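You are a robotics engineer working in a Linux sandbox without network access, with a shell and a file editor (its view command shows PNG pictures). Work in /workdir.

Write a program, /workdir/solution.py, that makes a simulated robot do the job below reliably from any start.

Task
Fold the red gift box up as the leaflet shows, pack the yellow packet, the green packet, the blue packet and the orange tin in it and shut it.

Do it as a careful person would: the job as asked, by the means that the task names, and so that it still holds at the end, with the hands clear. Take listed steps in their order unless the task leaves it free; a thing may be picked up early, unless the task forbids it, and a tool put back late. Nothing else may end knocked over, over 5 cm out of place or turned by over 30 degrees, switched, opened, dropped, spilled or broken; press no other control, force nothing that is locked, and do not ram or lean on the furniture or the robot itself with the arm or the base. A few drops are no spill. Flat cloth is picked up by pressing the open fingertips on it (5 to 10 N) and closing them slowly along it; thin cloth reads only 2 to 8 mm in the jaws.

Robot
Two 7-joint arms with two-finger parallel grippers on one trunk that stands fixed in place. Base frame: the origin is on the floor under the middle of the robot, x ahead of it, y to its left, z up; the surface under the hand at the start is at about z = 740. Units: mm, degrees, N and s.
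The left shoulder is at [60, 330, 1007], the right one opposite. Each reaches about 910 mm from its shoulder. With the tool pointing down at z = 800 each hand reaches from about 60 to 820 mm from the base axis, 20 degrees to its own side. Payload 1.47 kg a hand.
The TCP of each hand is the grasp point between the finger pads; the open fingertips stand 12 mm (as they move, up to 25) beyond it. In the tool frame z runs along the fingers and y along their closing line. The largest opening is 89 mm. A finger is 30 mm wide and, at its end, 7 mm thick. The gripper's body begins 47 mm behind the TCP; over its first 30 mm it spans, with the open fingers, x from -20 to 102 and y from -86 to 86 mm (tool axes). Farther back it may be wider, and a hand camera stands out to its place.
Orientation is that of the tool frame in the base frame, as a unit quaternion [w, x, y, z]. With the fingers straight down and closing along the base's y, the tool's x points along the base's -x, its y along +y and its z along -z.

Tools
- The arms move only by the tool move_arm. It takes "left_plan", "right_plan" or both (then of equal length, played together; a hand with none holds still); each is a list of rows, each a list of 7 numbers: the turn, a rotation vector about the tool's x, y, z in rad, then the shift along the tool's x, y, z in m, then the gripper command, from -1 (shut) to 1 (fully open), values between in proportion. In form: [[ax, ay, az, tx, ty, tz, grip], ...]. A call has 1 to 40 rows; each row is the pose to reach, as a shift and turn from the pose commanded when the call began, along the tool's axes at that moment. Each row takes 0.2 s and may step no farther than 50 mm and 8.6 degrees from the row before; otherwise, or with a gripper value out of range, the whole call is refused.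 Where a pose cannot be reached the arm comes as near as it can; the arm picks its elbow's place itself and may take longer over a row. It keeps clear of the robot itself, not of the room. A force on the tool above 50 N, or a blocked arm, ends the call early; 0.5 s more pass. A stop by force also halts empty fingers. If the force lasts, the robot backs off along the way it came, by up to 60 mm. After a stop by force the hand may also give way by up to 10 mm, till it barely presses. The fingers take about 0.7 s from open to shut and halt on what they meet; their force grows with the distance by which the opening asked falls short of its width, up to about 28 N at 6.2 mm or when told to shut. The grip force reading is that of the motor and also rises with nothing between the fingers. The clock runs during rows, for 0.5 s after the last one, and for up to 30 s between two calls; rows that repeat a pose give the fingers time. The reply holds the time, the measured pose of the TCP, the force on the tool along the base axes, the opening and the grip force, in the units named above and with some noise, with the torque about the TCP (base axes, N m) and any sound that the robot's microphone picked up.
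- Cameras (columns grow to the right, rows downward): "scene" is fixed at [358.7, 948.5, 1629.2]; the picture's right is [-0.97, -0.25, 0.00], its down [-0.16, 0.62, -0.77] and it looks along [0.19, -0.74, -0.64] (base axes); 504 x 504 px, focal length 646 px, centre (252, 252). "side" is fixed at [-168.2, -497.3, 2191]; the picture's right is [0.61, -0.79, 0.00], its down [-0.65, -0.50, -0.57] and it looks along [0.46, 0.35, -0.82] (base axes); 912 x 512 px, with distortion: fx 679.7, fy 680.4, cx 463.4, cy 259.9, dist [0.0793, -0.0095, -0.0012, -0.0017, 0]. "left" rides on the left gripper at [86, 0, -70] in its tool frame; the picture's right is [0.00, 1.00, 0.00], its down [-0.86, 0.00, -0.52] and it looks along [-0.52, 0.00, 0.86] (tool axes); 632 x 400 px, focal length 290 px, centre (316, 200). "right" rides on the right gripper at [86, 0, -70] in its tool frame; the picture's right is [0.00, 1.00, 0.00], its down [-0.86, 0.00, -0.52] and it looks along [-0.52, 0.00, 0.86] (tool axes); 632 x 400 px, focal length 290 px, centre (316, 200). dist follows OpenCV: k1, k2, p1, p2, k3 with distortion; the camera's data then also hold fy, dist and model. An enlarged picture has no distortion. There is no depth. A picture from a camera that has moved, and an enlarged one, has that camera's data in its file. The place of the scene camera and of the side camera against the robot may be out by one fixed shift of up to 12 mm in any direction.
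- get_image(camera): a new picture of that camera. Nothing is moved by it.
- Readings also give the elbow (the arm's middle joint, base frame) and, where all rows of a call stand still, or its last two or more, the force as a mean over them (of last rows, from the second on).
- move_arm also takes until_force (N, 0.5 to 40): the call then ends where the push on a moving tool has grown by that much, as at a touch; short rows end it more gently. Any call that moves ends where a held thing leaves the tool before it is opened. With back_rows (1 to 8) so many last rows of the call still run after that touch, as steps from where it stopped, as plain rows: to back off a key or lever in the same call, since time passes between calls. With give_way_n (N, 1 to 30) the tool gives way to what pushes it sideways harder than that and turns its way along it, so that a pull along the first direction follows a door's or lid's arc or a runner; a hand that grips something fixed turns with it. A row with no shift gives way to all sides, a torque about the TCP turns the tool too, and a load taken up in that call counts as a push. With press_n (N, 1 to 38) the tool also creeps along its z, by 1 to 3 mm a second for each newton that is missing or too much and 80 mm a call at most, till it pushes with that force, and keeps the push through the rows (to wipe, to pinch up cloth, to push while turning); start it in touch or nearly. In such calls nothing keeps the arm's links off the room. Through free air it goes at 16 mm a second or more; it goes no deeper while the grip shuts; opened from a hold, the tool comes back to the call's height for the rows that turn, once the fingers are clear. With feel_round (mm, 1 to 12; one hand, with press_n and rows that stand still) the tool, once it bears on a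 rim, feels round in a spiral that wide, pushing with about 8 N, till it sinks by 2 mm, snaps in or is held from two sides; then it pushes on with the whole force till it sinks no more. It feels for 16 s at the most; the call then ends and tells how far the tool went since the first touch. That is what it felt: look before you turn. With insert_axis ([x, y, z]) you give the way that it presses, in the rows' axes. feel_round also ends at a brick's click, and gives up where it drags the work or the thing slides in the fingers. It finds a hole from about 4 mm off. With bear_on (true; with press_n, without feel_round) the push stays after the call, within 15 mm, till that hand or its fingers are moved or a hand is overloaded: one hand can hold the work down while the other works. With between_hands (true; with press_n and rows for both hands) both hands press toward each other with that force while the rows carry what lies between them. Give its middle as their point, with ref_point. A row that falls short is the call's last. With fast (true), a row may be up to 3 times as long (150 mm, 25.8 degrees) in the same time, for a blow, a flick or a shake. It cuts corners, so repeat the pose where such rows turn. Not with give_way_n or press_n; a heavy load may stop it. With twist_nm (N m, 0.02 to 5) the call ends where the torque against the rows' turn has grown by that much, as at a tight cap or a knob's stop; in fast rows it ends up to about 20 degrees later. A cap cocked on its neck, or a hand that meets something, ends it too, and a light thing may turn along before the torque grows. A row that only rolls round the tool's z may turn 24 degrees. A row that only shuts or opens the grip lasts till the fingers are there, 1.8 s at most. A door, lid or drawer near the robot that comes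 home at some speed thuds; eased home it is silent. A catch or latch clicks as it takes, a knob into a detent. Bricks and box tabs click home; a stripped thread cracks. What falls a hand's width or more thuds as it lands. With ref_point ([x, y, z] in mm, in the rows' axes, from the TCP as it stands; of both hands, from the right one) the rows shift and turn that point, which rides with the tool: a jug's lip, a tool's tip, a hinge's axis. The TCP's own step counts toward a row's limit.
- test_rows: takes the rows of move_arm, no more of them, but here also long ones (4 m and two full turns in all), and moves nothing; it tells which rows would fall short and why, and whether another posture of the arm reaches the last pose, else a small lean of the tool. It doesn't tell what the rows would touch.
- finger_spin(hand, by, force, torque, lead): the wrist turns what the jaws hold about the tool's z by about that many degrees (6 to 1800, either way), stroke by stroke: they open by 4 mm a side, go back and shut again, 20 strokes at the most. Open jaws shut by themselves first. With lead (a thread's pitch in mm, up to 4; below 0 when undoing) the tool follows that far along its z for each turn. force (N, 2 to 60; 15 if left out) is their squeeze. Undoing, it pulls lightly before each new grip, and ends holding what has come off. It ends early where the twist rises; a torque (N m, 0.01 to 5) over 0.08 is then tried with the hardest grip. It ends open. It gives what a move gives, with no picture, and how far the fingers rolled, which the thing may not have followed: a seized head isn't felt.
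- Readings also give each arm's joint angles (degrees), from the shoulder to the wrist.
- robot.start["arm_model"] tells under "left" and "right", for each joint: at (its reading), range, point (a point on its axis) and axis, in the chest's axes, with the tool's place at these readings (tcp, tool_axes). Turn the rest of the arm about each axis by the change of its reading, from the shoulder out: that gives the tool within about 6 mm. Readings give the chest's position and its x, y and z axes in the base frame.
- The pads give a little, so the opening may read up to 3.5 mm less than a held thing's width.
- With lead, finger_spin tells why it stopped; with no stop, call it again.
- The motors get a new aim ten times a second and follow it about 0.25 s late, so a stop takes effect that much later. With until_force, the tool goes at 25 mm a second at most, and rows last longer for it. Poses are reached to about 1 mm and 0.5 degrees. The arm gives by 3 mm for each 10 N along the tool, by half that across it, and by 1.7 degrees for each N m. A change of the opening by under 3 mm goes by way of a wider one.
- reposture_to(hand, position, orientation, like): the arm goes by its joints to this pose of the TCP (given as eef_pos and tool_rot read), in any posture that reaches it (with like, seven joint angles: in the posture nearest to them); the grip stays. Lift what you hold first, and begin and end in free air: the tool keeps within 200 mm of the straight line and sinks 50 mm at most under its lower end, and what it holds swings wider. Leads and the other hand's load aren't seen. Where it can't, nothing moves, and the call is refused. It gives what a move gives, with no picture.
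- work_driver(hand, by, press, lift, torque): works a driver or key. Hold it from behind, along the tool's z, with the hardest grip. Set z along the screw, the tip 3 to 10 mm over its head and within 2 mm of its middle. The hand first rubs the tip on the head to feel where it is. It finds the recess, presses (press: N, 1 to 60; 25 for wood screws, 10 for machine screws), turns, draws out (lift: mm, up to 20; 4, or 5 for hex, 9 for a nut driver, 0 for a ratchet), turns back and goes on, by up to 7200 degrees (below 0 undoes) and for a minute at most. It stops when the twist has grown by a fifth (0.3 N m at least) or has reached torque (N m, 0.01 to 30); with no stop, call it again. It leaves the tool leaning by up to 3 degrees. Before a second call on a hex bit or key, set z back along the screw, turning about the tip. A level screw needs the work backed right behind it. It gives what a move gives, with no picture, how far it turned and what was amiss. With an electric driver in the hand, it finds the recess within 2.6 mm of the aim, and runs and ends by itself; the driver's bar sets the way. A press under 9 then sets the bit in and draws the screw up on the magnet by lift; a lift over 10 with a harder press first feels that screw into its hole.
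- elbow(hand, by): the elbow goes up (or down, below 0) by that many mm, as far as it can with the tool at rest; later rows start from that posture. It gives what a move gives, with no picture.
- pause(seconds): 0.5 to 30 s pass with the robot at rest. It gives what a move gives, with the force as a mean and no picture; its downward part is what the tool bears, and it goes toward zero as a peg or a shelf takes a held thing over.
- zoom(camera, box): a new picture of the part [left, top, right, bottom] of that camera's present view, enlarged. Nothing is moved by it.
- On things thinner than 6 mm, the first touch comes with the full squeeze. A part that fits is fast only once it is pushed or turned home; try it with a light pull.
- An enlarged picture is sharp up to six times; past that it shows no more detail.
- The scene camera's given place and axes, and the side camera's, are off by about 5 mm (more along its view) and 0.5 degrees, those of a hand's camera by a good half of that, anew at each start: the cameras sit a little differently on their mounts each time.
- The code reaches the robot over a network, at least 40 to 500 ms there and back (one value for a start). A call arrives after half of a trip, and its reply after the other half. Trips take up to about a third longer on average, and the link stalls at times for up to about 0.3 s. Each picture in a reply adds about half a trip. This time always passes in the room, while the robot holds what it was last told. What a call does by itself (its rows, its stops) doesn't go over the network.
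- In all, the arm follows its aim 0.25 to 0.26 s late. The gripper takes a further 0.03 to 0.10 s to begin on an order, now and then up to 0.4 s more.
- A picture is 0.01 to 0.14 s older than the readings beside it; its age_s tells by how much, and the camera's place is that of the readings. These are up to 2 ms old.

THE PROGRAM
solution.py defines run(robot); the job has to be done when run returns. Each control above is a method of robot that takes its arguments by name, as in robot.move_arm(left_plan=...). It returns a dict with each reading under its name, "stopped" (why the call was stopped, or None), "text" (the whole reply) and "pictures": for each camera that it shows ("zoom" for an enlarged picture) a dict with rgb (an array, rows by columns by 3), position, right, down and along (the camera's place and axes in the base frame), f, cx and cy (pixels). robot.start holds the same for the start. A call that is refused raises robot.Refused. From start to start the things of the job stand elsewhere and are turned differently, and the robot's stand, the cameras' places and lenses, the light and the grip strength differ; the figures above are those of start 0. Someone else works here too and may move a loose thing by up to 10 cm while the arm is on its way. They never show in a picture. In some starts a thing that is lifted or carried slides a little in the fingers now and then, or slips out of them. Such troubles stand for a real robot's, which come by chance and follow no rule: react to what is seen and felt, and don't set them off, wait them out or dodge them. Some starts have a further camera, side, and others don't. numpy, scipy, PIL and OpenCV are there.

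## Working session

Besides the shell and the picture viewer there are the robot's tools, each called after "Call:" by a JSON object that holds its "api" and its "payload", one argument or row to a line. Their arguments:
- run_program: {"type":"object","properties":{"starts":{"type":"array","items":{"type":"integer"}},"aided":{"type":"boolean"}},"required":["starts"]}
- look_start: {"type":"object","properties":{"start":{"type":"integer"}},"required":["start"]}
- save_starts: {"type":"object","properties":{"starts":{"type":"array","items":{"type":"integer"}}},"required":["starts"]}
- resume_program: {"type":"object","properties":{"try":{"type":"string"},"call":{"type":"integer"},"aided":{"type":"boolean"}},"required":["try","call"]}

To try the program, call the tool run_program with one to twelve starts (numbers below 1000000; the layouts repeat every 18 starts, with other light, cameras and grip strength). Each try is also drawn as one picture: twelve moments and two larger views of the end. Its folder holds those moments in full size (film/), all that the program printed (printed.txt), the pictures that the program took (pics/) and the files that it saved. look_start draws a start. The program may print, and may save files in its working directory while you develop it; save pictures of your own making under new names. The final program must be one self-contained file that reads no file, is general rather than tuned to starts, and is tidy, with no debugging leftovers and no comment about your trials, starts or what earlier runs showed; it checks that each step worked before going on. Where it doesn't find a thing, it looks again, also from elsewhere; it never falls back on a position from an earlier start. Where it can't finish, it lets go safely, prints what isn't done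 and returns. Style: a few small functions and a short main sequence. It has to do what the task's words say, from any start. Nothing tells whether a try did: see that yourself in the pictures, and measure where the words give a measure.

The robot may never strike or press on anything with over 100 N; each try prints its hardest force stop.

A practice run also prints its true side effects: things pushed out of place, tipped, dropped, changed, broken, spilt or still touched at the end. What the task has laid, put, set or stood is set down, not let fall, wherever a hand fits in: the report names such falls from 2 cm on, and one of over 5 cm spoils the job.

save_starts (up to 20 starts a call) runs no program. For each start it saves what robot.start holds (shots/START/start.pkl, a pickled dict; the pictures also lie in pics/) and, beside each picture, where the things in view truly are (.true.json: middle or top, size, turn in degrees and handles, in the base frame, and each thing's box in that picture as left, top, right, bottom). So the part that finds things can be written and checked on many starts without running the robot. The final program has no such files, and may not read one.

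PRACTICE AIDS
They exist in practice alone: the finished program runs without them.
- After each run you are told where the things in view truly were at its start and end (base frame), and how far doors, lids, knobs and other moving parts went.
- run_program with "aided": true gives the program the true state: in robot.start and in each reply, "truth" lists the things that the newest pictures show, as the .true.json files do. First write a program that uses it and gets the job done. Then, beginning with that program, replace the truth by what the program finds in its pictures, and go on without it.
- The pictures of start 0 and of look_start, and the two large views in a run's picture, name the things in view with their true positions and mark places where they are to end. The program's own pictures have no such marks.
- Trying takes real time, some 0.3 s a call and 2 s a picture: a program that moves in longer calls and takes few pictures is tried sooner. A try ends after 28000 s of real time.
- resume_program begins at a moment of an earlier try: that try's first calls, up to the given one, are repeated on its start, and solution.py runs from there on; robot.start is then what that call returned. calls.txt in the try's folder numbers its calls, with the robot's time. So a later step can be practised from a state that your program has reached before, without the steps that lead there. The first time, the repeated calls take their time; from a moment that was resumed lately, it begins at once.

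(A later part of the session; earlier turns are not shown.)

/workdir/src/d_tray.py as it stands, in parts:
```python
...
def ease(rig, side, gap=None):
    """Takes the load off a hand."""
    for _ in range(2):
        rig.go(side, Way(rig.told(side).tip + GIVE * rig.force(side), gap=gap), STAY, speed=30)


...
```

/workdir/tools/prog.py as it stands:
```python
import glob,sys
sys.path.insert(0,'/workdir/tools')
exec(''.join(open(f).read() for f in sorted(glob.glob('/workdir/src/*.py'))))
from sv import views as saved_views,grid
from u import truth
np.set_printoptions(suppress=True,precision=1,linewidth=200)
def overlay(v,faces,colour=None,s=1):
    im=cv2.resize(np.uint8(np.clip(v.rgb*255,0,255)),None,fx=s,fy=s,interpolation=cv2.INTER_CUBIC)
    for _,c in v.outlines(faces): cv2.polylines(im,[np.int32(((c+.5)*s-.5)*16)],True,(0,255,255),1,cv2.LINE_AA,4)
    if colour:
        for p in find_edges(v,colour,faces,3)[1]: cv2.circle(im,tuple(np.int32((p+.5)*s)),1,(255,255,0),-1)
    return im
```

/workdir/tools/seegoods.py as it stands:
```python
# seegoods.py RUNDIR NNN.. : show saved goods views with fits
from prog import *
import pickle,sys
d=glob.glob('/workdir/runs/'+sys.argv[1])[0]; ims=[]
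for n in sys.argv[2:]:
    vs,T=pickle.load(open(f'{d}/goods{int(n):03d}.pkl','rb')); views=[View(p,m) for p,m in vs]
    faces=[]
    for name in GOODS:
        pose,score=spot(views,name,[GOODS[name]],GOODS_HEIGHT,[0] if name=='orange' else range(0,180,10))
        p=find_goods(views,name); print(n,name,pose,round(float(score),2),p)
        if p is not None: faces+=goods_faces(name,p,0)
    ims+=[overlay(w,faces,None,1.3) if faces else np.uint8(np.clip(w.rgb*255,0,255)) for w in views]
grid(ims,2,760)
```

Call:
{"api": "run_program", "payload": {
  "starts": [3,4,5,6,8],
  "aided": true
}}

```text
start 3: the program ran to its end; ended at 308 s after 150 calls; force stops 0; side effects: none; picture: runs/068_start3/film.png
truly, at the start (base frame, mm): red gift box middle [555.0, 78.0, 741.0], turned -87.0 degrees; yellow packet middle [477.0, -179.0, 749.0], turned 141.0 degrees; red gift box inside top [556.0, 79.0, 743.0], turned -87.0 degrees; green packet middle [658.0, -131.0, 749.0], turned -136.0 degrees; blue packet middle [372.0, -101.0, 749.0], turned -69.0 degrees; orange tin middle [794.0, -156.0, 749.0], turned 172.0 degrees; herb basket middle [519.0, -275.0, 767.0], turned 90.0 degrees; riser stem middle [634.0, -285.0, 822.0], turned 90.0 degrees; spreader disc middle [414.0, -280.0, 748.0], turned 90.0 degrees; red tea plaque middle [384.0, -390.0, 766.0], turned -90.0 degrees; brass gourd urn middle [536.0, -481.0, 814.0], turned -90.0 degrees; red gift box left front ear middle [453.0, 199.0, 741.0], turned to -0.0 degrees (shut 90.0, open 0.0); red gift box right front ear middle [466.0, -52.0, 741.0], turned to -0.0 degrees (shut 90.0, open 0.0); red gift box wall top middle [433.0, 72.0, 741.0], turned to -0.0 degrees (shut 90.0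, open 0.0); red gift box front wall middle [461.0, 73.0, 741.0], turned to -0.0 degrees (shut 90.0, open 0.0); red gift box inner wall middle [406.0, 71.0, 741.0], turned to -0.0 degrees (shut 90.0, open 0.0)
truly, at the end (base frame, mm): red gift box middle [519.0, 97.0, 742.0], turned -89.0 degrees; yellow packet middle [477.0, -179.0, 749.0], turned 141.0 degrees; red gift box inside top [521.0, 97.0, 743.0], turned -89.0 degrees; green packet middle [658.0, -131.0, 749.0], turned -136.0 degrees; blue packet middle [372.0, -101.0, 749.0], turned -69.0 degrees; orange tin middle [794.0, -156.0, 749.0], turned 172.0 degrees; red gift box right side middle [521.0, -5.0, 766.0], turned to 89.6 degrees (shut 90.0, open 0.0); red gift box left side middle [518.0, 198.0, 766.0], turned to 89.6 degrees (shut 90.0, open 0.0); red gift box right back ear middle [614.0, -4.0, 766.0], turned to -1.0 degrees (shut 90.0, open 0.0); red gift box left back ear middle [611.0, 200.0, 766.0], turned to -1.0 degrees (shut 90.0, open 0.0); red gift box left front ear middle [453.0, 168.0, 766.0], turned to 89.6 degrees (shut 90.0, open 0.0); red gift box wall top middle [453.0, 96.0, 790.0], turned to 92.6 degrees (shut 90.0, open 0.0); red gift box inner wall middle [457.0, 96.0, 766.0], turned to 86.5 degrees (shut 90.0, open 0.0); red gift box front wall middle [450.0, 96.0, 766.0], turned to 89.4 degrees (shut 90.0, open 0.0); herb basket middle [519.0, -275.0, 767.0], turned 90.0 degrees; red gift box right lid wing middle [706.0, -16.0, 742.0], turned to 0.0 degrees (shut 90.0, open 0.0)
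truly, parts that move: red gift box left front ear turns from 90 (shut) to 0 (open) degrees: -0 at the start, -3.1 to 148.4 on the way, 89.6 at the end; red gift box right front ear turns from 90 (shut) to 0 (open) degrees: -0 at the start, -1.1 to 147.9 on the way, 89.6 at the end; red gift box wall top turns from 90 (shut) to 0 (open) degrees: -0 at the start, -0.1 to 92.6 on the way, 92.6 at the end; red gift box front wall turns from 90 (shut) to 0 (open) degrees: -0 at the start, -0.2 to 90.8 on the way, 89.4 at the end; red gift box inner wall turns from 90 (shut) to 0 (open) degrees: -0 at the start, -0 to 123.3 on the way, 86.5 at the end; red gift box right side turns from 90 (shut) to 0 (open) degrees: 0 at the start, 0 to 134.8 on the way, 89.6 at the end; red gift box right back ear turns from 90 (shut) to 0 (open) degrees: 0 at the start, -1.1 to 0.1 on the way, -1 at the end; red gift box left side turns from 90 (shut) to 0 (open) degrees: 0 at the start, 0 to 136 on the way, 89.6 at the end

start 4: the program ran to its end; ended at 353 s after 158 calls; force stops 0; side effects: none; picture: runs/068_start4/film.png
truly, at the start (base frame, mm): red gift box middle [481.0, 223.0, 741.0], turned -85.0 degrees; yellow packet middle [459.0, -12.0, 749.0], turned 104.0 degrees; red gift box inside top [483.0, 223.0, 743.0], turned -85.0 degrees; green packet middle [567.0, -30.0, 749.0], turned -92.0 degrees; blue packet middle [657.0, -52.0, 749.0], turned -76.0 degrees; orange tin middle [755.0, 28.0, 749.0], turned -158.0 degrees; red gift box front wall middle [388.0, 215.0, 741.0], turned to -0.0 degrees (shut 90.0, open 0.0); red gift box wall top middle [360.0, 213.0, 741.0], turned to -0.0 degrees (shut 90.0, open 0.0); red gift box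 left front ear middle [377.0, 341.0, 741.0], turned to -0.0 degrees (shut 90.0, open 0.0); red gift box inner wall middle [333.0, 211.0, 741.0], turned to -0.0 degrees (shut 90.0, open 0.0); red gift box left side middle [471.0, 349.0, 741.0], turned to 0.0 degrees (shut 90.0, open 0.0); red gift box back wall middle [575.0, 230.0, 741.0], turned to -0.0 degrees (shut 90.0, open 0.0); red gift box right front ear middle [397.0, 90.0, 741.0], turned to -0.0 degrees (shut 90.0, open 0.0); red gift box right side middle [492.0, 97.0, 741.0], turned to 0.0 degrees (shut 90.0, open 0.0); red gift box left back ear middle [564.0, 356.0, 741.0], turned to 0.0 degrees (shut 90.0, open 0.0); spreader disc middle [464.0, -130.0, 748.0], turned 90.0 degrees
truly, at the end (base frame, mm): red gift box middle [553.0, 213.0, 742.0], turned -89.0 degrees; yellow packet middle [459.0, -12.0, 749.0], turned 104.0 degrees; red gift box inside top [555.0, 214.0, 743.0], turned -89.0 degrees; green packet middle [567.0, -30.0, 749.0], turned -92.0 degrees; blue packet middle [657.0, -52.0, 749.0], turned -76.0 degrees; orange tin middle [755.0, 28.0, 749.0], turned -158.0 degrees; red gift box right side middle [555.0, 112.0, 766.0], turned to 89.7 degrees (shut 90.0, open 0.0); red gift box left side middle [551.0, 315.0, 766.0], turned to 89.7 degrees (shut 90.0, open 0.0); red gift box right back ear middle [648.0, 113.0, 766.0], turned to -1.2 degrees (shut 90.0, open 0.0); red gift box left back ear middle [645.0, 317.0, 766.0], turned to -0.9 degrees (shut 90.0, open 0.0); red gift box right front ear middle [488.0, 140.0, 766.0], turned to 89.6 degrees (shut 90.0, open 0.0); red gift box left front ear middle [486.0, 285.0, 766.0], turned to 89.6 degrees (shut 90.0, open 0.0);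 red gift box wall top middle [487.0, 212.0, 790.0], turned to 92.5 degrees (shut 90.0, open 0.0); herb basket middle [569.0, -125.0, 767.0], turned 90.0 degrees; red gift box inner wall middle [491.0, 212.0, 766.0], turned to 86.6 degrees (shut 90.0, open 0.0); red gift box front wall middle [484.0, 212.0, 766.0], turned to 89.4 degrees (shut 90.0, open 0.0)
truly, parts that move: red gift box front wall turns from 90 (shut) to 0 (open) degrees: -0 at the start, -0.1 to 90.8 on the way, 89.4 at the end; red gift box wall top turns from 90 (shut) to 0 (open) degrees: -0 at the start, -0.1 to 92.9 on the way, 92.5 at the end; red gift box left front ear turns from 90 (shut) to 0 (open) degrees: -0 at the start, -3.9 to 147.5 on the way, 89.6 at the end; red gift box inner wall turns from 90 (shut) to 0 (open) degrees: -0 at the start, -0 to 123.1 on the way, 86.6 at the end; red gift box left side turns from 90 (shut) to 0 (open) degrees: 0 at the start, 0 to 136.4 on the way, 89.7 at the end; red gift box back wall turns from 90 (shut) to 0 (open) degrees: -0 at the start, -0.9 to 0.3 on the way, -0 at the end; red gift box right front ear turns from 90 (shut) to 0 (open) degrees: -0 at the start, -1.3 to 146.9 on the way, 89.6 at the end; red gift box right side turns from 90 (shut) to 0 (open) degrees: 0 at the start, 0 to 134.9 on the way, 89.7 at the end

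start 5: the program ran to its end; ended at 340 s after 161 calls; force stops 0; side effects: none; picture: runs/068_start5/film.png
truly, at the start (base frame, mm): red gift box middle [522.0, 22.0, 741.0], turned -71.0 degrees; yellow packet middle [602.0, -251.0, 749.0], turned -153.0 degrees; red gift box inside top [524.0, 22.0, 743.0], turned -71.0 degrees; green packet middle [444.0, -214.0, 749.0], turned 119.0 degrees; blue packet middle [797.0, -242.0, 749.0], turned 29.0 degrees; orange tin middle [741.0, -157.0, 749.0], turned 169.0 degrees; red gift box left side middle [482.0, 141.0, 741.0], turned to 0.0 degrees (shut 90.0, open 0.0); red gift box left front ear middle [392.0, 111.0, 741.0], turned to -0.0 degrees (shut 90.0, open 0.0); spreader disc middle [414.0, -330.0, 748.0], turned 90.0 degrees; red gift box right front ear middle [473.0, -128.0, 741.0], turned to -0.0 degrees (shut 90.0, open 0.0); herb basket middle [519.0, -325.0, 767.0], turned 90.0 degrees; red gift box left back ear middle [570.0, 171.0, 741.0], turned to 0.0 degrees (shut 90.0, open 0.0); red gift box front wall middle [433.0, -8.0, 741.0], turned to -0.0 degrees (shut 90.0, open 0.0); red gift box wall top middle [407.0, -17.0, 741.0], turned to -0.0 degrees (shut 90.0, open 0.0); red gift box inner wall middle [381.0, -26.0, 741.0], turned to -0.0 degrees (shut 90.0, open 0.0); red tea plaque middle [384.0, -440.0, 766.0], turned -90.0 degrees
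truly, at the end (base frame, mm): red gift box middle [512.0, 81.0, 742.0], turned -89.0 degrees; yellow packet middle [602.0, -251.0, 749.0], turned -153.0 degrees; red gift box inside top [514.0, 81.0, 743.0], turned -89.0 degrees; green packet middle [444.0, -214.0, 749.0], turned 119.0 degrees; blue packet middle [797.0, -242.0, 749.0], turned 29.0 degrees; orange tin middle [741.0, -157.0, 749.0], turned 169.0 degrees; red gift box right side middle [514.0, -21.0, 766.0], turned to 89.8 degrees (shut 90.0, open 0.0); red gift box left side middle [509.0, 183.0, 766.0], turned to 89.8 degrees (shut 90.0, open 0.0); red gift box right back ear middle [607.0, -19.0, 766.0], turned to -1.1 degrees (shut 90.0, open 0.0); red gift box left back ear middle [603.0, 185.0, 766.0], turned to -1.0 degrees (shut 90.0, open 0.0); red gift box right front ear middle [448.0, 7.0, 766.0], turned to 89.6 degrees (shut 90.0, open 0.0); red gift box left front ear middle [444.0, 152.0, 766.0], turned to 89.6 degrees (shut 90.0, open 0.0); red gift box wall top middle [446.0, 80.0, 790.0], turned to 94.6 degrees (shut 90.0, open 0.0); red gift box inner wall middle [450.0, 80.0, 766.0], turned to 84.6 degrees (shut 90.0, open 0.0); red gift box front wall middle [442.0, 79.0, 766.0], turned to 89.4 degrees (shut 90.0, open 0.0); red gift box right lid wing middle [700.0, -30.0, 742.0], turned to 0.1 degrees (shut 90.0, open 0.0)
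truly, parts that move: red gift box left side turns from 90 (shut) to 0 (open) degrees: 0 at the start, 0 to 135.7 on the way, 89.8 at the end; red gift box left front ear turns from 90 (shut) to 0 (open) degrees: -0 at the start, -2.6 to 146.5 on the way, 89.6 at the end; red gift box right front ear turns from 90 (shut) to 0 (open) degrees: -0 at the start, -2.1 to 149.1 on the way, 89.6 at the end; red gift box left back ear turns from 90 (shut) to 0 (open) degrees: 0 at the start, -2.5 to 0 on the way, -1 at the end; red gift box front wall turns from 90 (shut) to 0 (open) degrees: -0 at the start, -0.1 to 90.6 on the way, 89.4 at the end; red gift box wall top turns from 90 (shut) to 0 (open) degrees: -0 at the start, -0.1 to 98.1 on the way, 94.6 at the end; red gift box inner wall turns from 90 (shut) to 0 (open) degrees: -0 at the start, -0 to 108.8 on the way, 84.6 at the end; red gift box right side turns from 90 (shut) to 0 (open) degrees: 0 at the start, 0 to 135.4 on the way, 89.8 at the end

start 6: the program ran to its end; ended at 335 s after 149 calls; force stops 0; side effects: none; picture: runs/068_start6/film.png
truly, at the start (base frame, mm): red gift box middle [467.0, 226.0, 741.0], turned -85.0 degrees; yellow packet middle [383.0, -18.0, 749.0], turned 157.0 degrees; red gift box inside top [468.0, 226.0, 743.0], turned -85.0 degrees; green packet middle [509.0, 8.0, 749.0], turned 54.0 degrees; blue packet middle [634.0, 36.0, 749.0], turned -66.0 degrees; orange tin middle [734.0, 31.0, 749.0], turned -49.0 degrees; red gift box left side middle [455.0, 351.0, 741.0], turned to 0.0 degrees (shut 90.0, open 0.0); red gift box left front ear middle [361.0, 343.0, 741.0], turned to -0.0 degrees (shut 90.0, open 0.0); red gift box front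 wall middle [373.0, 217.0, 741.0], turned to -0.0 degrees (shut 90.0, open 0.0); red gift box wall top middle [345.0, 215.0, 741.0], turned to -0.0 degrees (shut 90.0, open 0.0); red gift box inner wall middle [318.0, 212.0, 741.0], turned to -0.0 degrees (shut 90.0, open 0.0); red gift box left back ear middle [548.0, 359.0, 741.0], turned to 0.0 degrees (shut 90.0, open 0.0); red gift box back wall middle [560.0, 234.0, 741.0], turned to -0.0 degrees (shut 90.0, open 0.0); spreader disc middle [414.0, -130.0, 748.0], turned 90.0 degrees; herb basket middle [519.0, -125.0, 767.0], turned 90.0 degrees; red tea plaque middle [384.0, -240.0, 766.0], turned -90.0 degrees
truly, at the end (base frame, mm): red gift box middle [497.0, 234.0, 742.0], turned -88.0 degrees; yellow packet middle [383.0, -18.0, 749.0], turned 157.0 degrees; red gift box inside top [499.0, 234.0, 743.0], turned -88.0 degrees; green packet middle [509.0, 8.0, 749.0], turned 54.0 degrees; blue packet middle [634.0, 36.0, 749.0], turned -66.0 degrees; orange tin middle [734.0, 31.0, 749.0], turned -49.0 degrees; red gift box right side middle [501.0, 132.0, 766.0], turned to 89.7 degrees (shut 90.0, open 0.0); red gift box left side middle [494.0, 335.0, 766.0], turned to 89.7 degrees (shut 90.0, open 0.0); red gift box right back ear middle [594.0, 135.0, 766.0], turned to -1.2 degrees (shut 90.0, open 0.0); red gift box left back ear middle [587.0, 339.0, 766.0], turned to -0.9 degrees (shut 90.0, open 0.0); red gift box right front ear middle [434.0, 159.0, 766.0], turned to 89.6 degrees (shut 90.0, open 0.0); red gift box left front ear middle [429.0, 304.0, 766.0], turned to 89.6 degrees (shut 90.0, open 0.0); red gift box wall top middle [431.0, 232.0, 790.0], turned to 92.7 degrees (shut 90.0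, open 0.0); red gift box inner wall middle [435.0, 232.0, 766.0], turned to 86.4 degrees (shut 90.0, open 0.0); red gift box front wall middle [428.0, 231.0, 766.0], turned to 89.4 degrees (shut 90.0, open 0.0); herb basket middle [519.0, -125.0, 767.0], turned 90.0 degrees
truly, parts that move: red gift box left side turns from 90 (shut) to 0 (open) degrees: 0 at the start, 0 to 136.1 on the way, 89.7 at the end; red gift box left front ear turns from 90 (shut) to 0 (open) degrees: -0 at the start, -3.2 to 149.7 on the way, 89.6 at the end; red gift box front wall turns from 90 (shut) to 0 (open) degrees: -0 at the start, -0.1 to 91.4 on the way, 89.4 at the end; red gift box wall top turns from 90 (shut) to 0 (open) degrees: -0 at the start, -0 to 93.3 on the way, 92.7 at the end; red gift box inner wall turns from 90 (shut) to 0 (open) degrees: -0 at the start, -0 to 122.6 on the way, 86.4 at the end; red gift box left back ear turns from 90 (shut) to 0 (open) degrees: 0 at the start, -3.2 to 0.1 on the way, -0.9 at the end; red gift box back wall turns from 90 (shut) to 0 (open) degrees: -0 at the start, -0.9 to 0.2 on the way, -0.2 at the end; red gift box right front ear turns from 90 (shut) to 0 (open) degrees: -0 at the start, -1.4 to 148.1 on the way, 89.6 at the end

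start 8: the program ran to its end; ended at 359 s after 150 calls; force stops 0; side effects: none; picture: runs/068_start8/film.png
truly, at the start (base frame, mm): red gift box middle [462.0, 118.0, 741.0], turned -96.0 degrees; yellow packet middle [314.0, -86.0, 749.0], turned 163.0 degrees; red gift box inside top [464.0, 118.0, 743.0], turned -96.0 degrees; green packet middle [419.0, -70.0, 749.0], turned -40.0 degrees; blue packet middle [511.0, -208.0, 749.0], turned 35.0 degrees; orange tin middle [646.0, -178.0, 749.0], turned -159.0 degrees; red gift box front wall middle [369.0, 129.0, 741.0], turned to -0.0 degrees (shut 90.0, open 0.0); red gift box left side middle [476.0, 244.0, 741.0], turned to 0.0 degrees (shut 90.0, open 0.0); herb basket middle [419.0, -275.0, 767.0], turned 90.0 degrees; red gift box wall top middle [341.0, 132.0, 741.0], turned to -0.0 degrees (shut 90.0, open 0.0); red gift box left front ear middle [382.0, 254.0, 741.0], turned to -0.0 degrees (shut 90.0, open 0.0); riser stem middle [534.0, -285.0, 822.0], turned 90.0 degrees; red gift box inner wall middle [314.0, 135.0, 741.0], turned to -0.0 degrees (shut 90.0, open 0.0); red gift box back wall middle [556.0, 108.0, 741.0], turned to -0.0 degrees (shut 90.0, open 0.0); red gift box left back ear middle [569.0, 233.0, 741.0], turned to 0.0 degrees (shut 90.0, open 0.0); spreader disc middle [314.0, -280.0, 748.0], turned 90.0 degrees
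truly, at the end (base frame, mm): red gift box middle [447.0, 136.0, 742.0], turned -90.0 degrees; yellow packet middle [314.0, -86.0, 749.0], turned 163.0 degrees; red gift box inside top [448.0, 136.0, 743.0], turned -90.0 degrees; green packet middle [419.0, -70.0, 749.0], turned -40.0 degrees; blue packet middle [511.0, -208.0, 749.0], turned 35.0 degrees; orange tin middle [646.0, -178.0, 749.0], turned -159.0 degrees; red gift box right side middle [446.0, 34.0, 766.0], turned to 89.7 degrees (shut 90.0, open 0.0); red gift box left side middle [447.0, 237.0, 766.0], turned to 89.7 degrees (shut 90.0, open 0.0); red gift box right back ear middle [540.0, 33.0, 766.0], turned to -1.0 degrees (shut 90.0, open 0.0); red gift box right front ear middle [381.0, 63.0, 766.0], turned to 89.6 degrees (shut 90.0, open 0.0); red gift box left back ear middle [540.0, 238.0, 766.0], turned to -1.1 degrees (shut 90.0, open 0.0); red gift box left front ear middle [381.0, 208.0, 766.0], turned to 89.6 degrees (shut 90.0, open 0.0); red gift box wall top middle [381.0, 136.0, 790.0], turned to 92.7 degrees (shut 90.0, open 0.0); red gift box inner wall middle [384.0, 136.0, 766.0], turned to 86.4 degrees (shut 90.0, open 0.0); red gift box front wall middle [377.0, 136.0, 766.0], turned to 89.4 degrees (shut 90.0, open 0.0); brown dosing spoon middle [634.0, 333.0, 774.0], turned 0.0 degrees
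truly, parts that move: red gift box front wall turns from 90 (shut) to 0 (open) degrees: -0 at the start, -0.2 to 90.8 on the way, 89.4 at the end; red gift box left side turns from 90 (shut) to 0 (open) degrees: 0 at the start, 0 to 135.4 on the way, 89.7 at the end; red gift box wall top turns from 90 (shut) to 0 (open) degrees: -0 at the start, -0.1 to 93.2 on the way, 92.7 at the end; red gift box left front ear turns from 90 (shut) to 0 (open) degrees: -0 at the start, -2.2 to 147.9 on the way, 89.6 at the end; red gift box inner wall turns from 90 (shut) to 0 (open) degrees: -0 at the start, -0 to 122.2 on the way, 86.4 at the end; red gift box back wall turns from 90 (shut) to 0 (open) degrees: -0 at the start, -0.7 to 0.2 on the way, -0 at the end; red gift box left back ear turns from 90 (shut) to 0 (open) degrees: 0 at the start, -2.1 to 0.1 on the way, -1.1 at the end; red gift box right side turns from 90 (shut) to 0 (open) degrees: 0 at the start, 0 to 134.8 on the way, 89.7 at the end
```

```bash
cd /workdir; tools/lock 068
```

```text
== /workdir/runs/068_start3
#123 roll_front  r(25 -50 41)F(8 -7 24)g36 IW=86 FW=91
#124 sq  r(25 -50 34)F(8 -6 27)g39 IW=102
#125 sq  r(25 -57 33)F(8 0 26)g22 IW=109 WT=37 FW=89
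#126 sq  r(25 -62 26)F(7 -4 19)g10 IW=123 WT=54 FW=91
#127 ease  r(28 -65 28)F(-5 7 0)g10 IW=120 WT=56
#128 ease  r(28 -65 28)F(3 -1 2)g11 
#129 press_ridge l(-64 17 90)F(-1 0 -1)g0 
#130 press_ridge l(-71 -65 66)F(-1 -0 -0)g0 
#131 press_ridge l(-72 -65 57)F(-1 0 1)g0 
#132 bd l(-71 -63 55)F(-5 -6 18)g0 WT=59
!! #133 bd heard: click, click
#133 bd l(-71 -62 53)F(-7 -5 33)g0 r(26 -63 27)F(1 4 0)g10 IW=98 WT=82
#134 bd l(-71 -62 53)F(-1 -1 38)g0 r(26 -64 27)F(2 3 0)g10
#135 ease l(-71 -62 53)F(-1 -0 37)g0 r(26 -64 27)F(-3 -1 0)g10 WT=84
#136 ease l(-71 -62 53)F(-2 -1 37)g0 r(26 -63 27)F(3 0 -1)g10 IW=96
#137 lock_front l(-71 -62 52)F(-0 -1 37)g0 r(25 -63 29)F(-0 -0 0)g30 IW=92 WT=87
#141 bd l(-71 -61 52)F(-1 1 35)g0 r(61 -62 52)F(7 -7 18)g0 IW=91 WT=90
#142 bd l(-71 -61 52)F(-1 2 34)g0 r(61 -62 52)F(11 -7 34)g0 
#143 bd l(-71 -62 52)F(-2 -0 36)g0 r(62 -62 52)F(1 -1 35)g0 IW=88 WT=93
#144 lock_front l(-71 -72 76)F(-0 -0 -1)g0 r(67 -70 70)F(1 0 0)g0 
END IW=86 WT=93 FW=89
== /workdir/runs/068_start4
#131 roll_front  r(23 -51 41)F(6 -4 21)g36 FW=91 WT=31 IW=84
#132 sq  r(23 -51 34)F(7 -3 23)g37 IW=101
#133 sq  r(23 -58 34)F(4 1 23)g22 FW=89 WT=38 IW=107
#134 sq  r(23 -63 26)F(4 -3 16)g9 FW=91 WT=55 IW=123
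#135 ease  r(29 -64 25)F(-3 5 0)g11 WT=51
#136 ease  r(29 -64 25)F(3 0 1)g11 WT=54
#137 press_ridge l(-62 18 89)F(0 0 0)g0 WT=56 IW=121
#138 press_ridge l(-71 -64 67)F(0 -0 1)g0 
#139 press_ridge l(-71 -63 57)F(0 -0 1)g0 
#140 bd l(-71 -62 55)F(-4 -4 16)g0 WT=63 IW=116
!! #141 bd heard: click, click
#141 bd l(-71 -61 53)F(-7 -8 35)g0 WT=84 IW=97
#142 bd l(-71 -62 53)F(0 -0 37)g0 
#143 ease l(-71 -61 52)F(-1 0 36)g0 r(27 -65 25)F(3 -0 -1)g10 
#144 ease l(-71 -62 52)F(-0 1 36)g0 r(27 -65 25)F(-3 -0 0)g10 WT=85 IW=95
#145 lock_front l(-71 -62 52)F(-0 1 36)g0 r(28 -65 25)F(-0 -0 1)g29 IW=93
#149 bd l(-71 -61 52)F(-1 2 38)g0 r(59 -63 52)F(6 -4 16)g0 IW=91
#150 bd l(-71 -61 52)F(-1 2 36)g0 r(59 -63 52)F(13 -7 32)g0 WT=91
#151 bd l(-71 -62 52)F(-1 1 37)g0 r(59 -64 52)F(2 -1 35)g0 WT=93 IW=88
#152 lock_front l(-69 -71 77)F(1 0 0)g0 r(67 -72 66)F(0 -0 1)g0 
END FW=89 WT=92 IW=87
== /workdir/runs/068_start5
#130 roll_front  r(23 -52 31)F(1 -2 9)g34 IW=22 WT=98 FW=91
!! #131 sq stopped in row 4 (right hand): the held thing left the tool; the commanded pose is now the measured
!! #132 sq stopped in row 4 (right hand): the held thing left the tool; the commanded pose is now the measured
!! #133 sq stopped in row 3 (right hand): the held thing left the tool; the commanded pose is now the measured
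#134 sq  r(22 -53 10)F(-1 0 4)g33 IW=51
#135 sq  r(22 -61 9)F(-4 8 1)g19 IW=87 WT=80 FW=89
#136 sq  r(22 -62 9)F(-3 6 -1)g18 IW=92 WT=77
#137 sq  r(22 -67 9)F(-2 0 2)g9 IW=109 WT=71
#138 ease  r(23 -66 9)F(-1 -3 0)g9 IW=101 WT=79
#139 ease  r(23 -66 9)F(-2 2 -1)g10 
#140 press_ridge l(-63 16 72)F(-0 -0 0)g0 
#141 press_ridge l(-72 -66 65)F(1 -0 -1)g0 
#142 press_ridge l(-72 -67 55)F(1 -1 0)g0 
!! #143 bd heard: click, click
#143 bd l(-71 -65 53)F(-6 -4 16)g0 
#144 bd l(-71 -65 52)F(-8 -8 36)g0 r(24 -67 8)F(1 4 1)g10 IW=96 WT=85 FW=90
#145 bd l(-71 -65 52)F(1 -2 37)g0 
#146 ease l(-71 -65 52)F(1 -2 39)g0 r(24 -67 8)F(-2 -0 0)g10 IW=94 WT=87
#147 ease l(-71 -64 52)F(1 -2 38)g0 r(24 -66 8)F(1 -1 0)g9 
#148 lock_front l(-71 -64 52)F(-1 -1 37)g0 r(23 -67 10)F(-0 -0 0)g29 IW=90 WT=90
#152 bd l(-71 -64 52)F(-1 0 36)g0 r(61 -65 52)F(6 -6 17)g0 IW=88 WT=91
#153 bd l(-71 -64 51)F(0 -1 37)g0 r(61 -65 51)F(10 -9 34)g0 IW=86 WT=93
#154 bd l(-71 -65 51)F(-1 -2 40)g0 r(60 -65 51)F(3 1 35)g0 
#155 lock_front l(-72 -73 77)F(-1 -1 1)g0 r(67 -74 71)F(0 -0 -1)g0 IW=85 WT=95
END IW=85 WT=95 FW=89
== /workdir/runs/068_start6
#122 roll_front  r(24 -50 46)F(9 -7 29)g38 FW=91 IW=80
#123 sq  r(23 -52 29)F(6 -3 17)g36 WT=32 IW=106
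#124 sq  r(23 -59 28)F(0 5 13)g22 FW=89 WT=38 IW=113
#125 sq  r(23 -64 22)F(0 -1 9)g10 WT=56 IW=123
#126 ease  r(26 -64 22)F(-2 4 -0)g11 
#127 ease  r(26 -64 22)F(2 1 0)g11 IW=121
#128 press_ridge l(-63 18 92)F(0 1 0)g0 
#129 press_ridge l(-71 -64 65)F(-0 -0 -0)g0 
#130 press_ridge l(-70 -64 57)F(-0 -0 1)g0 
#131 bd l(-69 -63 55)F(-3 -6 17)g0 WT=60 IW=119
!! #132 bd heard: click, click
#132 bd l(-69 -62 52)F(-7 -6 34)g0 r(25 -64 21)F(1 3 0)g10 WT=83 IW=98
#133 bd l(-69 -62 52)F(2 0 39)g0 
#134 ease l(-69 -62 52)F(2 1 38)g0 r(25 -65 21)F(-1 -1 1)g10 WT=85 IW=96
#135 ease l(-69 -62 52)F(2 1 38)g0 r(25 -65 21)F(-1 -1 0)g10 
#136 lock_front l(-69 -62 52)F(2 1 37)g0 r(24 -64 22)F(-1 1 -1)g29 WT=87 IW=92
#140 bd l(-69 -62 52)F(0 2 36)g0 r(60 -64 52)F(9 -5 15)g0 
#141 bd l(-70 -62 52)F(-2 2 36)g0 r(59 -63 51)F(12 -7 33)g0 WT=91 IW=89
#142 bd l(-70 -63 52)F(0 -0 37)g0 r(59 -65 52)F(2 0 36)g0 WT=93 IW=87
#143 lock_front l(-66 -73 79)F(0 -1 0)g0 r(67 -71 67)F(-0 0 0)g0 
END FW=89 WT=93 IW=86
== /workdir/runs/068_start8
#123 roll_front  r(26 -50 36)F(3 -2 17)g35 FW=91 IW=83
#124 sq  r(26 -50 28)F(5 -2 16)g36 IW=102
#125 sq  r(26 -59 25)F(1 4 13)g15 WT=52 IW=114
#126 sq  r(26 -62 23)F(1 2 13)g9 WT=59 IW=121
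#127 ease  r(28 -62 23)F(-1 5 -0)g12 WT=52
#128 ease  r(28 -62 23)F(2 -2 -0)g11 WT=54
#129 press_ridge l(-62 19 92)F(-1 -1 0)g0 
#130 press_ridge l(-72 -64 68)F(-0 -0 1)g0 
#131 press_ridge l(-73 -63 57)F(0 -1 1)g0 
#132 bd l(-71 -62 55)F(-5 -3 16)g0 r(28 -61 23)F(2 1 -4)g10 WT=58
!! #133 bd heard: click, click
#133 bd l(-71 -60 52)F(-10 -6 34)g0 r(28 -61 23)F(3 2 -4)g10 WT=83 IW=97
#134 bd l(-71 -60 52)F(3 -3 41)g0 r(28 -62 23)F(2 1 -4)g10 WT=85 IW=95
#135 ease l(-71 -60 52)F(4 -3 41)g0 r(27 -62 23)F(-3 3 2)g10 WT=87 IW=93
#136 ease l(-71 -60 52)F(3 -2 40)g0 r(27 -61 22)F(3 -3 4)g10 
#137 lock_front l(-72 -60 52)F(4 -2 41)g0 r(27 -60 21)F(1 -1 -1)g29 IW=92
#141 bd l(-72 -60 52)F(1 -1 39)g0 r(60 -62 52)F(7 -6 17)g0 
#142 bd l(-72 -60 52)F(2 0 39)g0 r(60 -61 51)F(11 -7 34)g0 WT=92 IW=89
#143 bd l(-72 -60 52)F(1 -0 38)g0 r(60 -62 52)F(2 -1 37)g0 
#144 lock_front l(-72 -71 82)F(-0 -0 0)g0 r(67 -70 73)F(0 -0 0)g0 IW=86
END FW=89 WT=93 IW=86
```

```bash
cd /workdir; sed -i 's/rig.go(side, Way(rig.told(side).tip + GIVE \* rig.force(side), gap=gap), STAY, speed=30)/rig.go(side, Way(rig.told(side).tip + 0.65 * GIVE * rig.force(side), gap=gap), STAY, speed=30)/' src/d_tray.py; tools/seg 067_start17 408 465 170 | grep -v "park:"
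```

```text
#408 pick_up:1202 r(71 -1 73)F(1 -0 0)g79  box (-1.4 0.0 -0.2) 
#409 look_down:1168 r(75 1 150)F(-0 0 0)g79  box (-1.4 0.0 -0.2) 
#410 look_down:1169 r(74 1 151)F(-0 -0 -0)g89  box (-1.4 0.0 -0.2) 
GOODS #412 look_down:1170 y(-1 39)(2 1 3 0) g(-65 2)(1 2 3 0) b(70 3)(1 -1 3 0) o(-3 -18)(1 1 3 0)
LOOK #416 let_go:676 at (418 114 -89) q=0.96 err (-0.8 0.5 0.2) back wall=15/15 lid=13/12 lid flap=78/78 | LFE=90 LLW=89 IW=96 LBE=88 RLW=95 RBE=87 RS=89 RFE=90 WT=84 LS=
#417 shut_lid:1055 r(181 2 199)F(1 -1 0)g0  box (-0.8 0.5 0.2) 
#419 shut_lid:1056 r(45 -73 61)F(-1 0 -0)g0  box (-0.8 0.5 0.2) 
#420 shut_lid:1057 r(45 -73 49)F(1 -1 -0)g0  box (-1.8 0.5 0.2) touch
#421 shut_lid:1058 r(44 -72 49)F(7 -2 22)g0  box (-1.8 0.5 0.2) 
#422 shut_lid:1059 l(-180 -1 201)F(0 1 0)g0 r(44 -72 49)F(7 -4 22)g0  box (-1.8 0.5 0.2) 
#424 shut_lid:1060 l(-51 253 52)F(-0 0 0)g0 r(44 -72 49)F(6 -4 22)g0 LF=82 box (-1.8 1.5 0.2) 
#425 shut_lid:1061 l(-50 -16 112)F(-1 1 1)g0 r(44 -72 49)F(5 -4 22)g0 L=58 LF=79 box (-1.8 1.5 0.2) 
#426 shut_lid:1064 r(43 -73 51)F(6 -5 21)g0 LF=92 box (-2.8 1.5 0.2) 
#427 shut_lid:1065 l(-50 -32 81)F(1 -0 2)g0 r(43 -73 51)F(5 -5 21)g0 L=76 LF=101 box (-2.8 1.5 0.2) 
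#428 shut_lid:1070 r(47 -74 91)F(1 0 0)g0 LF=97 box (-2.8 1.5 0.2) 
!! #429 shut_lid:1071 stopped in row 9 (left hand): the force on the tool passed its limit at 53 N (the readings are from after the stop); the commanded pose is now the m
#429 shut_lid:1071 l(-52 -30 76)F(-2 0 6)g0 L=81 LF=94 box (-3.8 0.5 0.2) touch
#431 shut_lid:1073 l(-53 -31 88)F(0 -0 1)g0 L=77 box (-4.8 0.5 0.2) 
#432 shut_lid:1074 l(-53 -81 178)F(0 0 -1)g0 L=46 LF=79 box (-4.8 0.5 0.2) 
#433 shut_lid:1075 r(43 -73 111)F(-0 -1 -0)g0  box (-4.8 0.5 0.2) 
LOOK #439 lid q=0.66 [418.6 118.4 -88.6  47.3 123.8] 45.6 15.3
LOOK #442 let_go:676 at (417 119 -89) q=0.97 err (-0.3 1.0 -0.1) back wall=47/15 lid=47/46 lid flap=82/79 | LFE=90 L=46 LLW=89 LF=79 LBE=88 RLW=95 RBE=88 RS=89 RFE=90 LS=
#444 shut_lid:1056 r(45 -71 60)F(1 -0 -0)g0  box (-0.3 1.0 -0.1) 
#445 shut_lid:1057 r(45 -72 50)F(0 -0 -0)g0  box (-0.3 1.0 -0.1) touch
#446 shut_lid:1058 r(43 -71 49)F(5 -1 19)g0  box (-0.3 1.0 -0.1) 
#448 shut_lid:1060 l(-48 119 146)F(-0 1 -0)g0 r(43 -72 49)F(5 -3 20)g0  box (-1.3 1.1 -0.1) 
#449 shut_lid:1061 l(-52 -17 112)F(-0 1 -0)g0 r(42 -72 49)F(4 -2 19)g0 L=66 RLW=92 box (-1.3 1.1 -0.1) 
#450 shut_lid:1064 r(42 -73 51)F(3 -4 18)g0 LF=83 box (-1.3 1.1 -0.1) 
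#451 shut_lid:1065 l(-50 -31 80)F(-0 -0 1)g0 r(42 -73 51)F(2 -2 19)g0 L=81 LF=94 box (-1.3 1.1 -0.1) 
#452 shut_lid:1070 r(46 -73 91)F(0 -0 -0)g0  box (-1.3 1.1 -0.1) 
#453 shut_lid:1071 l(-50 -35 50)F(1 -1 4)g0 L=95 LF=84 box (-1.3 1.1 -0.1) 
#455 shut_lid:1073 l(-51 -36 62)F(-1 -0 -0)g0  box (-1.3 1.1 -0.1) 
#456 shut_lid:1074 l(-49 -85 150)F(-0 -1 -0)g0 RBE=90 box (-1.3 1.1 -0.1) 
#457 shut_lid:1075 r(45 -74 112)F(-1 -0 1)g0  box (-1.3 1.1 -0.1) 
LOOK #463 lid q=0.94 [418.6 119.3 -88.9  87.2 105.4] 95.3 15.3
END LFE=90 L=95 LLW=89 LBE=90 RLW=92 RBE=90 RS=90 RFE=90 WT=84 LS=90
```

```bash
cd /workdir; for s in 2 5 14 17; do echo == $s; grep -E "PLAN|GOODS.*look_down|!!.*(carry|pick|set_down)" runs/067_start$s/log.txt | cut -c1-150; done; tools/seg 067_start17 375 395 150 | grep -v "park:"
```

```text
== 2
PLAN yellow tip(0.0 0.0 2.0) w44 lean0 yaw88 open18 slot(0, 37, 180) yaw270 strain 0 0
GOODS #307 t716 look_down:1170<<genexpr> y(-0 37)(1 1 3 1) o(176 245)(1 -0 0 0)
PLAN green tip(0.0 2.4 5.1) w70 lean-12 yaw150 open18 slot(-66, 1, 270) yaw90 strain 0 0
GOODS #313 t730 look_down:1170<<genexpr> y(-0 37)(1 1 3 0) o(176 245)(2 -0 0 0)
GOODS #315 t735 look_down:1170<<genexpr> g(319 110)(-0 -0 0 -0) b(321 228)(-3 -2 0 -0)
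PLAN green tip(0.0 2.4 5.1) w70 lean-12 yaw150 open18 slot(-66, 1, 270) yaw90 strain 0 0
GOODS #321 t748 look_down:1170<<genexpr> y(-1 37)(0 1 3 1) o(176 244)(1 0 0 0)
GOODS #323 t753 look_down:1170<<genexpr> g(320 109)(-1 -1 0 0) b(321 228)(-2 -2 0 -0)
PLAN green tip(0.0 2.4 5.1) w70 lean-12 yaw150 open18 slot(-66, 1, 270) yaw90 strain 0 0
GOODS #340 t788 look_down:1170<<genexpr> y(0 37)(1 1 3 1) g(-63 0)(-0 1 3 0) o(176 245)(2 -0 0 0)
PLAN blue tip(0.0 0.0 2.0) w70 lean0 yaw116 open18 slot(66, 1, 270) yaw90 strain 0 0
GOODS #357 t821 look_down:1170<<genexpr> y(1 37)(1 0 3 1) g(-62 0)(-0 0 3 1) b(67 1)(0 -0 3 -0) o(177 245)(2 -0 0 0)
PLAN orange tip(0.0 2.4 5.1) w50 lean-12 yaw286 open18 slot(0, -20, 150) yaw210 strain 0 0
GOODS #375 t861 look_down:1170<<genexpr> y(0 37)(1 0 3 1) g(-63 0)(-0 1 3 -1) b(65 1)(-0 1 3 0) o(-2 -22)(-0 1 3 0)
== 5
PLAN yellow tip(0.0 0.0 2.0) w44 lean0 yaw154 open18 slot(0, 37, 180) yaw270 strain 0 0
GOODS #307 t642 look_down:1170<<genexpr> y(-0 39)(2 0 3 1)
PLAN green tip(0.0 0.0 2.0) w70 lean0 yaw150 open18 slot(-66, 1, 270) yaw90 strain 0 0
GOODS #313 t653 look_down:1170<<genexpr> y(-1 39)(1 1 3 0)
GOODS #315 t657 look_down:1170<<genexpr> o(260 316)(3 0 0 0)
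GOODS #317 t661 look_down:1170<<genexpr>
GOODS #319 t665 look_down:1170<<genexpr> b(348 368)(0 -2 0 0) o(260 315)(2 -1 0 0)
GOODS #321 t669 look_down:1170<<genexpr> g(311 14)(-1 0 0 0)
PLAN green tip(0.0 0.0 2.0) w70 lean0 yaw152 open18 slot(-66, 1, 270) yaw90 strain 0 0
GOODS #338 t700 look_down:1170<<genexpr> y(0 39)(2 -0 3 1) g(-66 3)(0 1 3 -0)
PLAN blue tip(-2.4 -0.0 10.1) w44 lean12 yaw152 open18 slot(63, -8, 270) yaw180 strain 0 0
GOODS #356 t736 look_down:1170<<genexpr> y(4 38)(1 -1 3 0) g(-64 2)(1 2 3 1) b(66 -7)(0 -1 3 0)
PLAN orange tip(0.0 2.4 5.1) w50 lean-12 yaw19 open18 slot(0, -20, 150) yaw210 strain 0 0
GOODS #374 t773 look_down:1170<<genexpr> y(0 39)(1 -0 3 0) g(-66 3)(1 0 3 -0) b(65 -7)(-0 -1 3 1) o(2 -20)(-1 -1 3 0)
== 14
PLAN yellow tip(0.0 0.0 2.0) w44 lean0 yaw15 open18 slot(0, 37, 180) yaw270 strain 0 0
!! #323 carry:1219<put_in stopped in row 9 (right hand): the held thing left the tool; the commanded pose is now the measured one
GOODS #327 t742 look_down:1170<<genexpr> y(235 245)(0 -1 0 0) o(209 22)(0 0 0 0)
PLAN yellow tip(0.0 0.0 2.0) w44 lean0 yaw15 open18 slot(0, 37, 180) yaw270 strain 0 0
GOODS #345 t785 look_down:1170<<genexpr> y(-2 38)(2 0 3 0) o(209 23)(0 0 0 0)
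PLAN green tip(0.0 0.0 2.0) w70 lean0 yaw199 open18 slot(-66, 1, 270) yaw90 strain 0 0
GOODS #362 t819 look_down:1170<<genexpr> y(-2 37)(1 0 3 0) g(-65 0)(0 1 3 0) o(209 22)(0 -0 0 0)
PLAN blue tip(0.0 0.0 2.0) w70 lean0 yaw167 open18 slot(66, 1, 270) yaw90 strain 0 0
GOODS #379 t852 look_down:1170<<genexpr> y(-2 38)(1 1 3 0) g(-66 0)(1 1 3 -0) b(66 2)(1 -1 3 0) o(209 22)(1 -0 0 0)
PLAN orange tip(0.0 0.0 2.0) w50 lean0 yaw299 open18 slot(0, -20, 180) yaw180 strain 0 0
GOODS #397 t891 look_down:1170<<genexpr> y(-2 37)(0 0 3 0) g(-66 0)(0 1 3 -0) b(66 1)(0 -1 3 -0) o(-1 -20)(0 1 3 0)
== 17
PLAN yellow tip(0.0 2.4 5.1) w70 lean-12 yaw91 open18 slot(0, 37, 0) yaw0 strain 0 0
GOODS #325 t709 look_down:1170<<genexpr> y(-0 38)(1 0 3 0) g(252 71)(-0 -3 0 4) o(250 280)(2 -1 0 0)
PLAN green tip(0.0 2.4 5.1) w70 lean-12 yaw29 open18 slot(-66, 1, 270) yaw90 strain 0 0
GOODS #342 t741 look_down:1170<<genexpr> y(0 38)(1 0 3 0) g(-63 0)(0 1 3 1) o(251 279)(2 -2 0 0)
PLAN blue tip(0.0 -4.4 7.6) w70 lean22 yaw213 open18 slot(66, 1, 270) yaw90 strain 0 0
GOODS #359 t775 look_down:1170<<genexpr> y(0 38)(1 0 3 0) g(-63 1)(0 1 3 0) b(71 2)(0 -1 3 0) o(251 279)(2 -1 0 0)
PLAN orange tip(0.0 2.4 5.1) w50 lean-12 yaw22 open18 slot(0, -20, 150) yaw210 strain 0 0
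GOODS #377 t814 look_down:1170<<genexpr> y(0 37)(0 0 3 0) g(-64 0)(-0 1 3 1) b(71 1)(-0 -2 3 0) o(-2 -20)(-1 0 3 0)
PLAN blue tip(0.0 0.0 2.0) w70 lean0 yaw270 open9 slot(66, 1, 270) yaw90 strain 0 0
GOODS #385 t833 look_down:1170<<genexpr> y(0 38)(1 0 3 0) g(-67 1)(0 3 3 1) b(71 2)(0 -2 3 0) o(-2 -19)(-0 -0 3 0)
PLAN blue tip(0.0 0.0 2.0) w70 lean0 yaw270 open9 slot(66, 1, 270) yaw90 strain 0 0
GOODS #393 t852 look_down:1170<<genexpr> y(0 38)(1 0 3 0) g(-64 1)(0 0 3 1) b(71 2)(0 -2 3 0) o(-2 -19)(-0 0 3 0)
PLAN blue tip(0.0 0.0 2.0) w70 lean0 yaw270 open9 slot(66, 1, 270) yaw90 strain 0 0
GOODS #401 t871 look_down:1170<<genexpr> y(-0 38)(1 0 3 0) g(-64 1)(0 1 3 0) b(69 1)(-0 1 3 1) o(-2 -20)(-1 0 3 0)
PLAN blue tip(0.0 0.0 2.0) w70 lean0 yaw90 open9 slot(66, 1, 270) yaw90 strain 0 0
GOODS #412 t888 look_down:1170<<genexpr> y(-1 39)(2 1 3 0) g(-65 2)(1 2 3 0) b(70 3)(1 -1 3 0) o(-3 -18)(1 1 3 0)
#375 look_down:1169 r(1 -23 150)F(-0 -0 -0)g89  box (-1.4 0.0 -0.2) 
GOODS #377 look_down:1170 y(0 37)(0 0 3 0) g(-64 0)(-0 1 3 1) b(71 1)(-0 -2 3 0) o(-2 -20)(-1 0 3 0)
PLAN blue tip(0.0 0.0 2.0) w70 lean0 yaw270 open9 slot(66, 1, 270) yaw90 strain 0 0
#378 pick_up:1186 r(60 -20 175)F(0 1 0)g79  box (-1.4 0.0 -0.2) 
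#380 pick_up:1187 r(71 4 73)F(-0 0 0)g79  box (-1.4 0.0 -0.2) 
GOODS #381 pick_up:1188 y(-2 38)(0 2 3 -0) g(-67 0)(-0 3 3 0) o(-4 -20)(-1 2 3 0)
#382 look_down:1168 r(71 1 150)F(-0 1 0)g79  box (-1.4 0.0 -0.2) 
#383 look_down:1169 r(71 1 151)F(-1 1 -1)g89  box (-1.4 0.0 -0.2) 
GOODS #385 look_down:1170 y(0 38)(1 0 3 0) g(-67 1)(0 3 3 1) b(71 2)(0 -2 3 0) o(-2 -19)(-0 -0 3 0)
PLAN blue tip(0.0 0.0 2.0) w70 lean0 yaw270 open9 slot(66, 1, 270) yaw90 strain 0 0
#386 pick_up:1186 r(61 -19 175)F(-0 -0 -0)g79  box (-1.4 0.0 -0.2) 
#388 pick_up:1187 r(72 4 76)F(-0 0 -0)g79  box (-1.4 0.0 -0.2) 
GOODS #389 pick_up:1188 y(-2 37)(0 2 3 0) g(-67 -0)(-0 4 3 1) o(-4 -20)(-1 2 3 0)
#390 look_down:1168 r(70 2 150)F(-0 0 0)g79  box (-1.4 0.0 -0.2) 
#391 look_down:1169 r(71 2 151)F(1 -0 -0)g89  box (-1.4 0.0 -0.2) 
GOODS #393 look_down:1170 y(0 38)(1 0 3 0) g(-64 1)(0 0 3 1) b(71 2)(0 -2 3 0) o(-2 -19)(-0 0 3 0)
PLAN blue tip(0.0 0.0 2.0) w70 lean0 yaw270 open9 slot(66, 1, 270) yaw90 strain 0 0
#394 pick_up:1186 r(60 -20 174)F(0 0 0)g79  box (-1.4 0.0 -0.2) 
```

```bash
cd /workdir; tools/seg 067_start2 307 328 170 | grep -E "GOODS|pick_up"; cd tools; python seegoods.py 067_start2 311 319 327
```

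```text
GOODS #307 look_down:1170 y(-0 37)(1 1 3 1) o(176 245)(1 -0 0 0)
#309 pick_up:1187 r(318 108 78)F(0 -0 1)g89  box (-0.8 -0.6 -0.3) 
GOODS #310 pick_up:1188
GOODS #313 look_down:1170 y(-0 37)(1 1 3 0) o(176 245)(2 -0 0 0)
GOODS #315 look_down:1170 g(319 110)(-0 -0 0 -0) b(321 228)(-3 -2 0 -0)
#317 pick_up:1187 r(320 108 77)F(-0 1 -0)g89  box (-0.8 -0.6 -0.3) 
GOODS #318 pick_up:1188
GOODS #321 look_down:1170 y(-1 37)(0 1 3 1) o(176 244)(1 0 0 0)
GOODS #323 look_down:1170 g(320 109)(-1 -1 0 0) b(321 228)(-2 -2 0 -0)
#325 pick_up:1187 r(321 108 78)F(0 0 0)g89  box (-0.8 -0.6 -0.3) 
GOODS #326 pick_up:1188 g(318 113)(3 1 0 0)
#327 pick_up:1195 r(319 111 32)F(-1 -0 -1)g89  box (-0.8 -0.6 -0.3) 
#328 pick_up:1196 r(318 111 6)F(0 -0 0)g89  box (-0.8 -0.6 -0.3) Traceback (most recent call last):
  File "/workdir/tools/seegoods.py", line 6, in <module>
    vs,T=pickle.load(open(f'{d}/goods{int(n):03d}.pkl','rb')); views=[View(p,m) for p,m in vs]
                     ~~~~^^^^^^^^^^^^^^^^^^^^^^^^^^^^^^^^^^^
FileNotFoundError: [Errno 2] No such file or directory: '/workdir/runs/067_start2/goods311.pkl'
```

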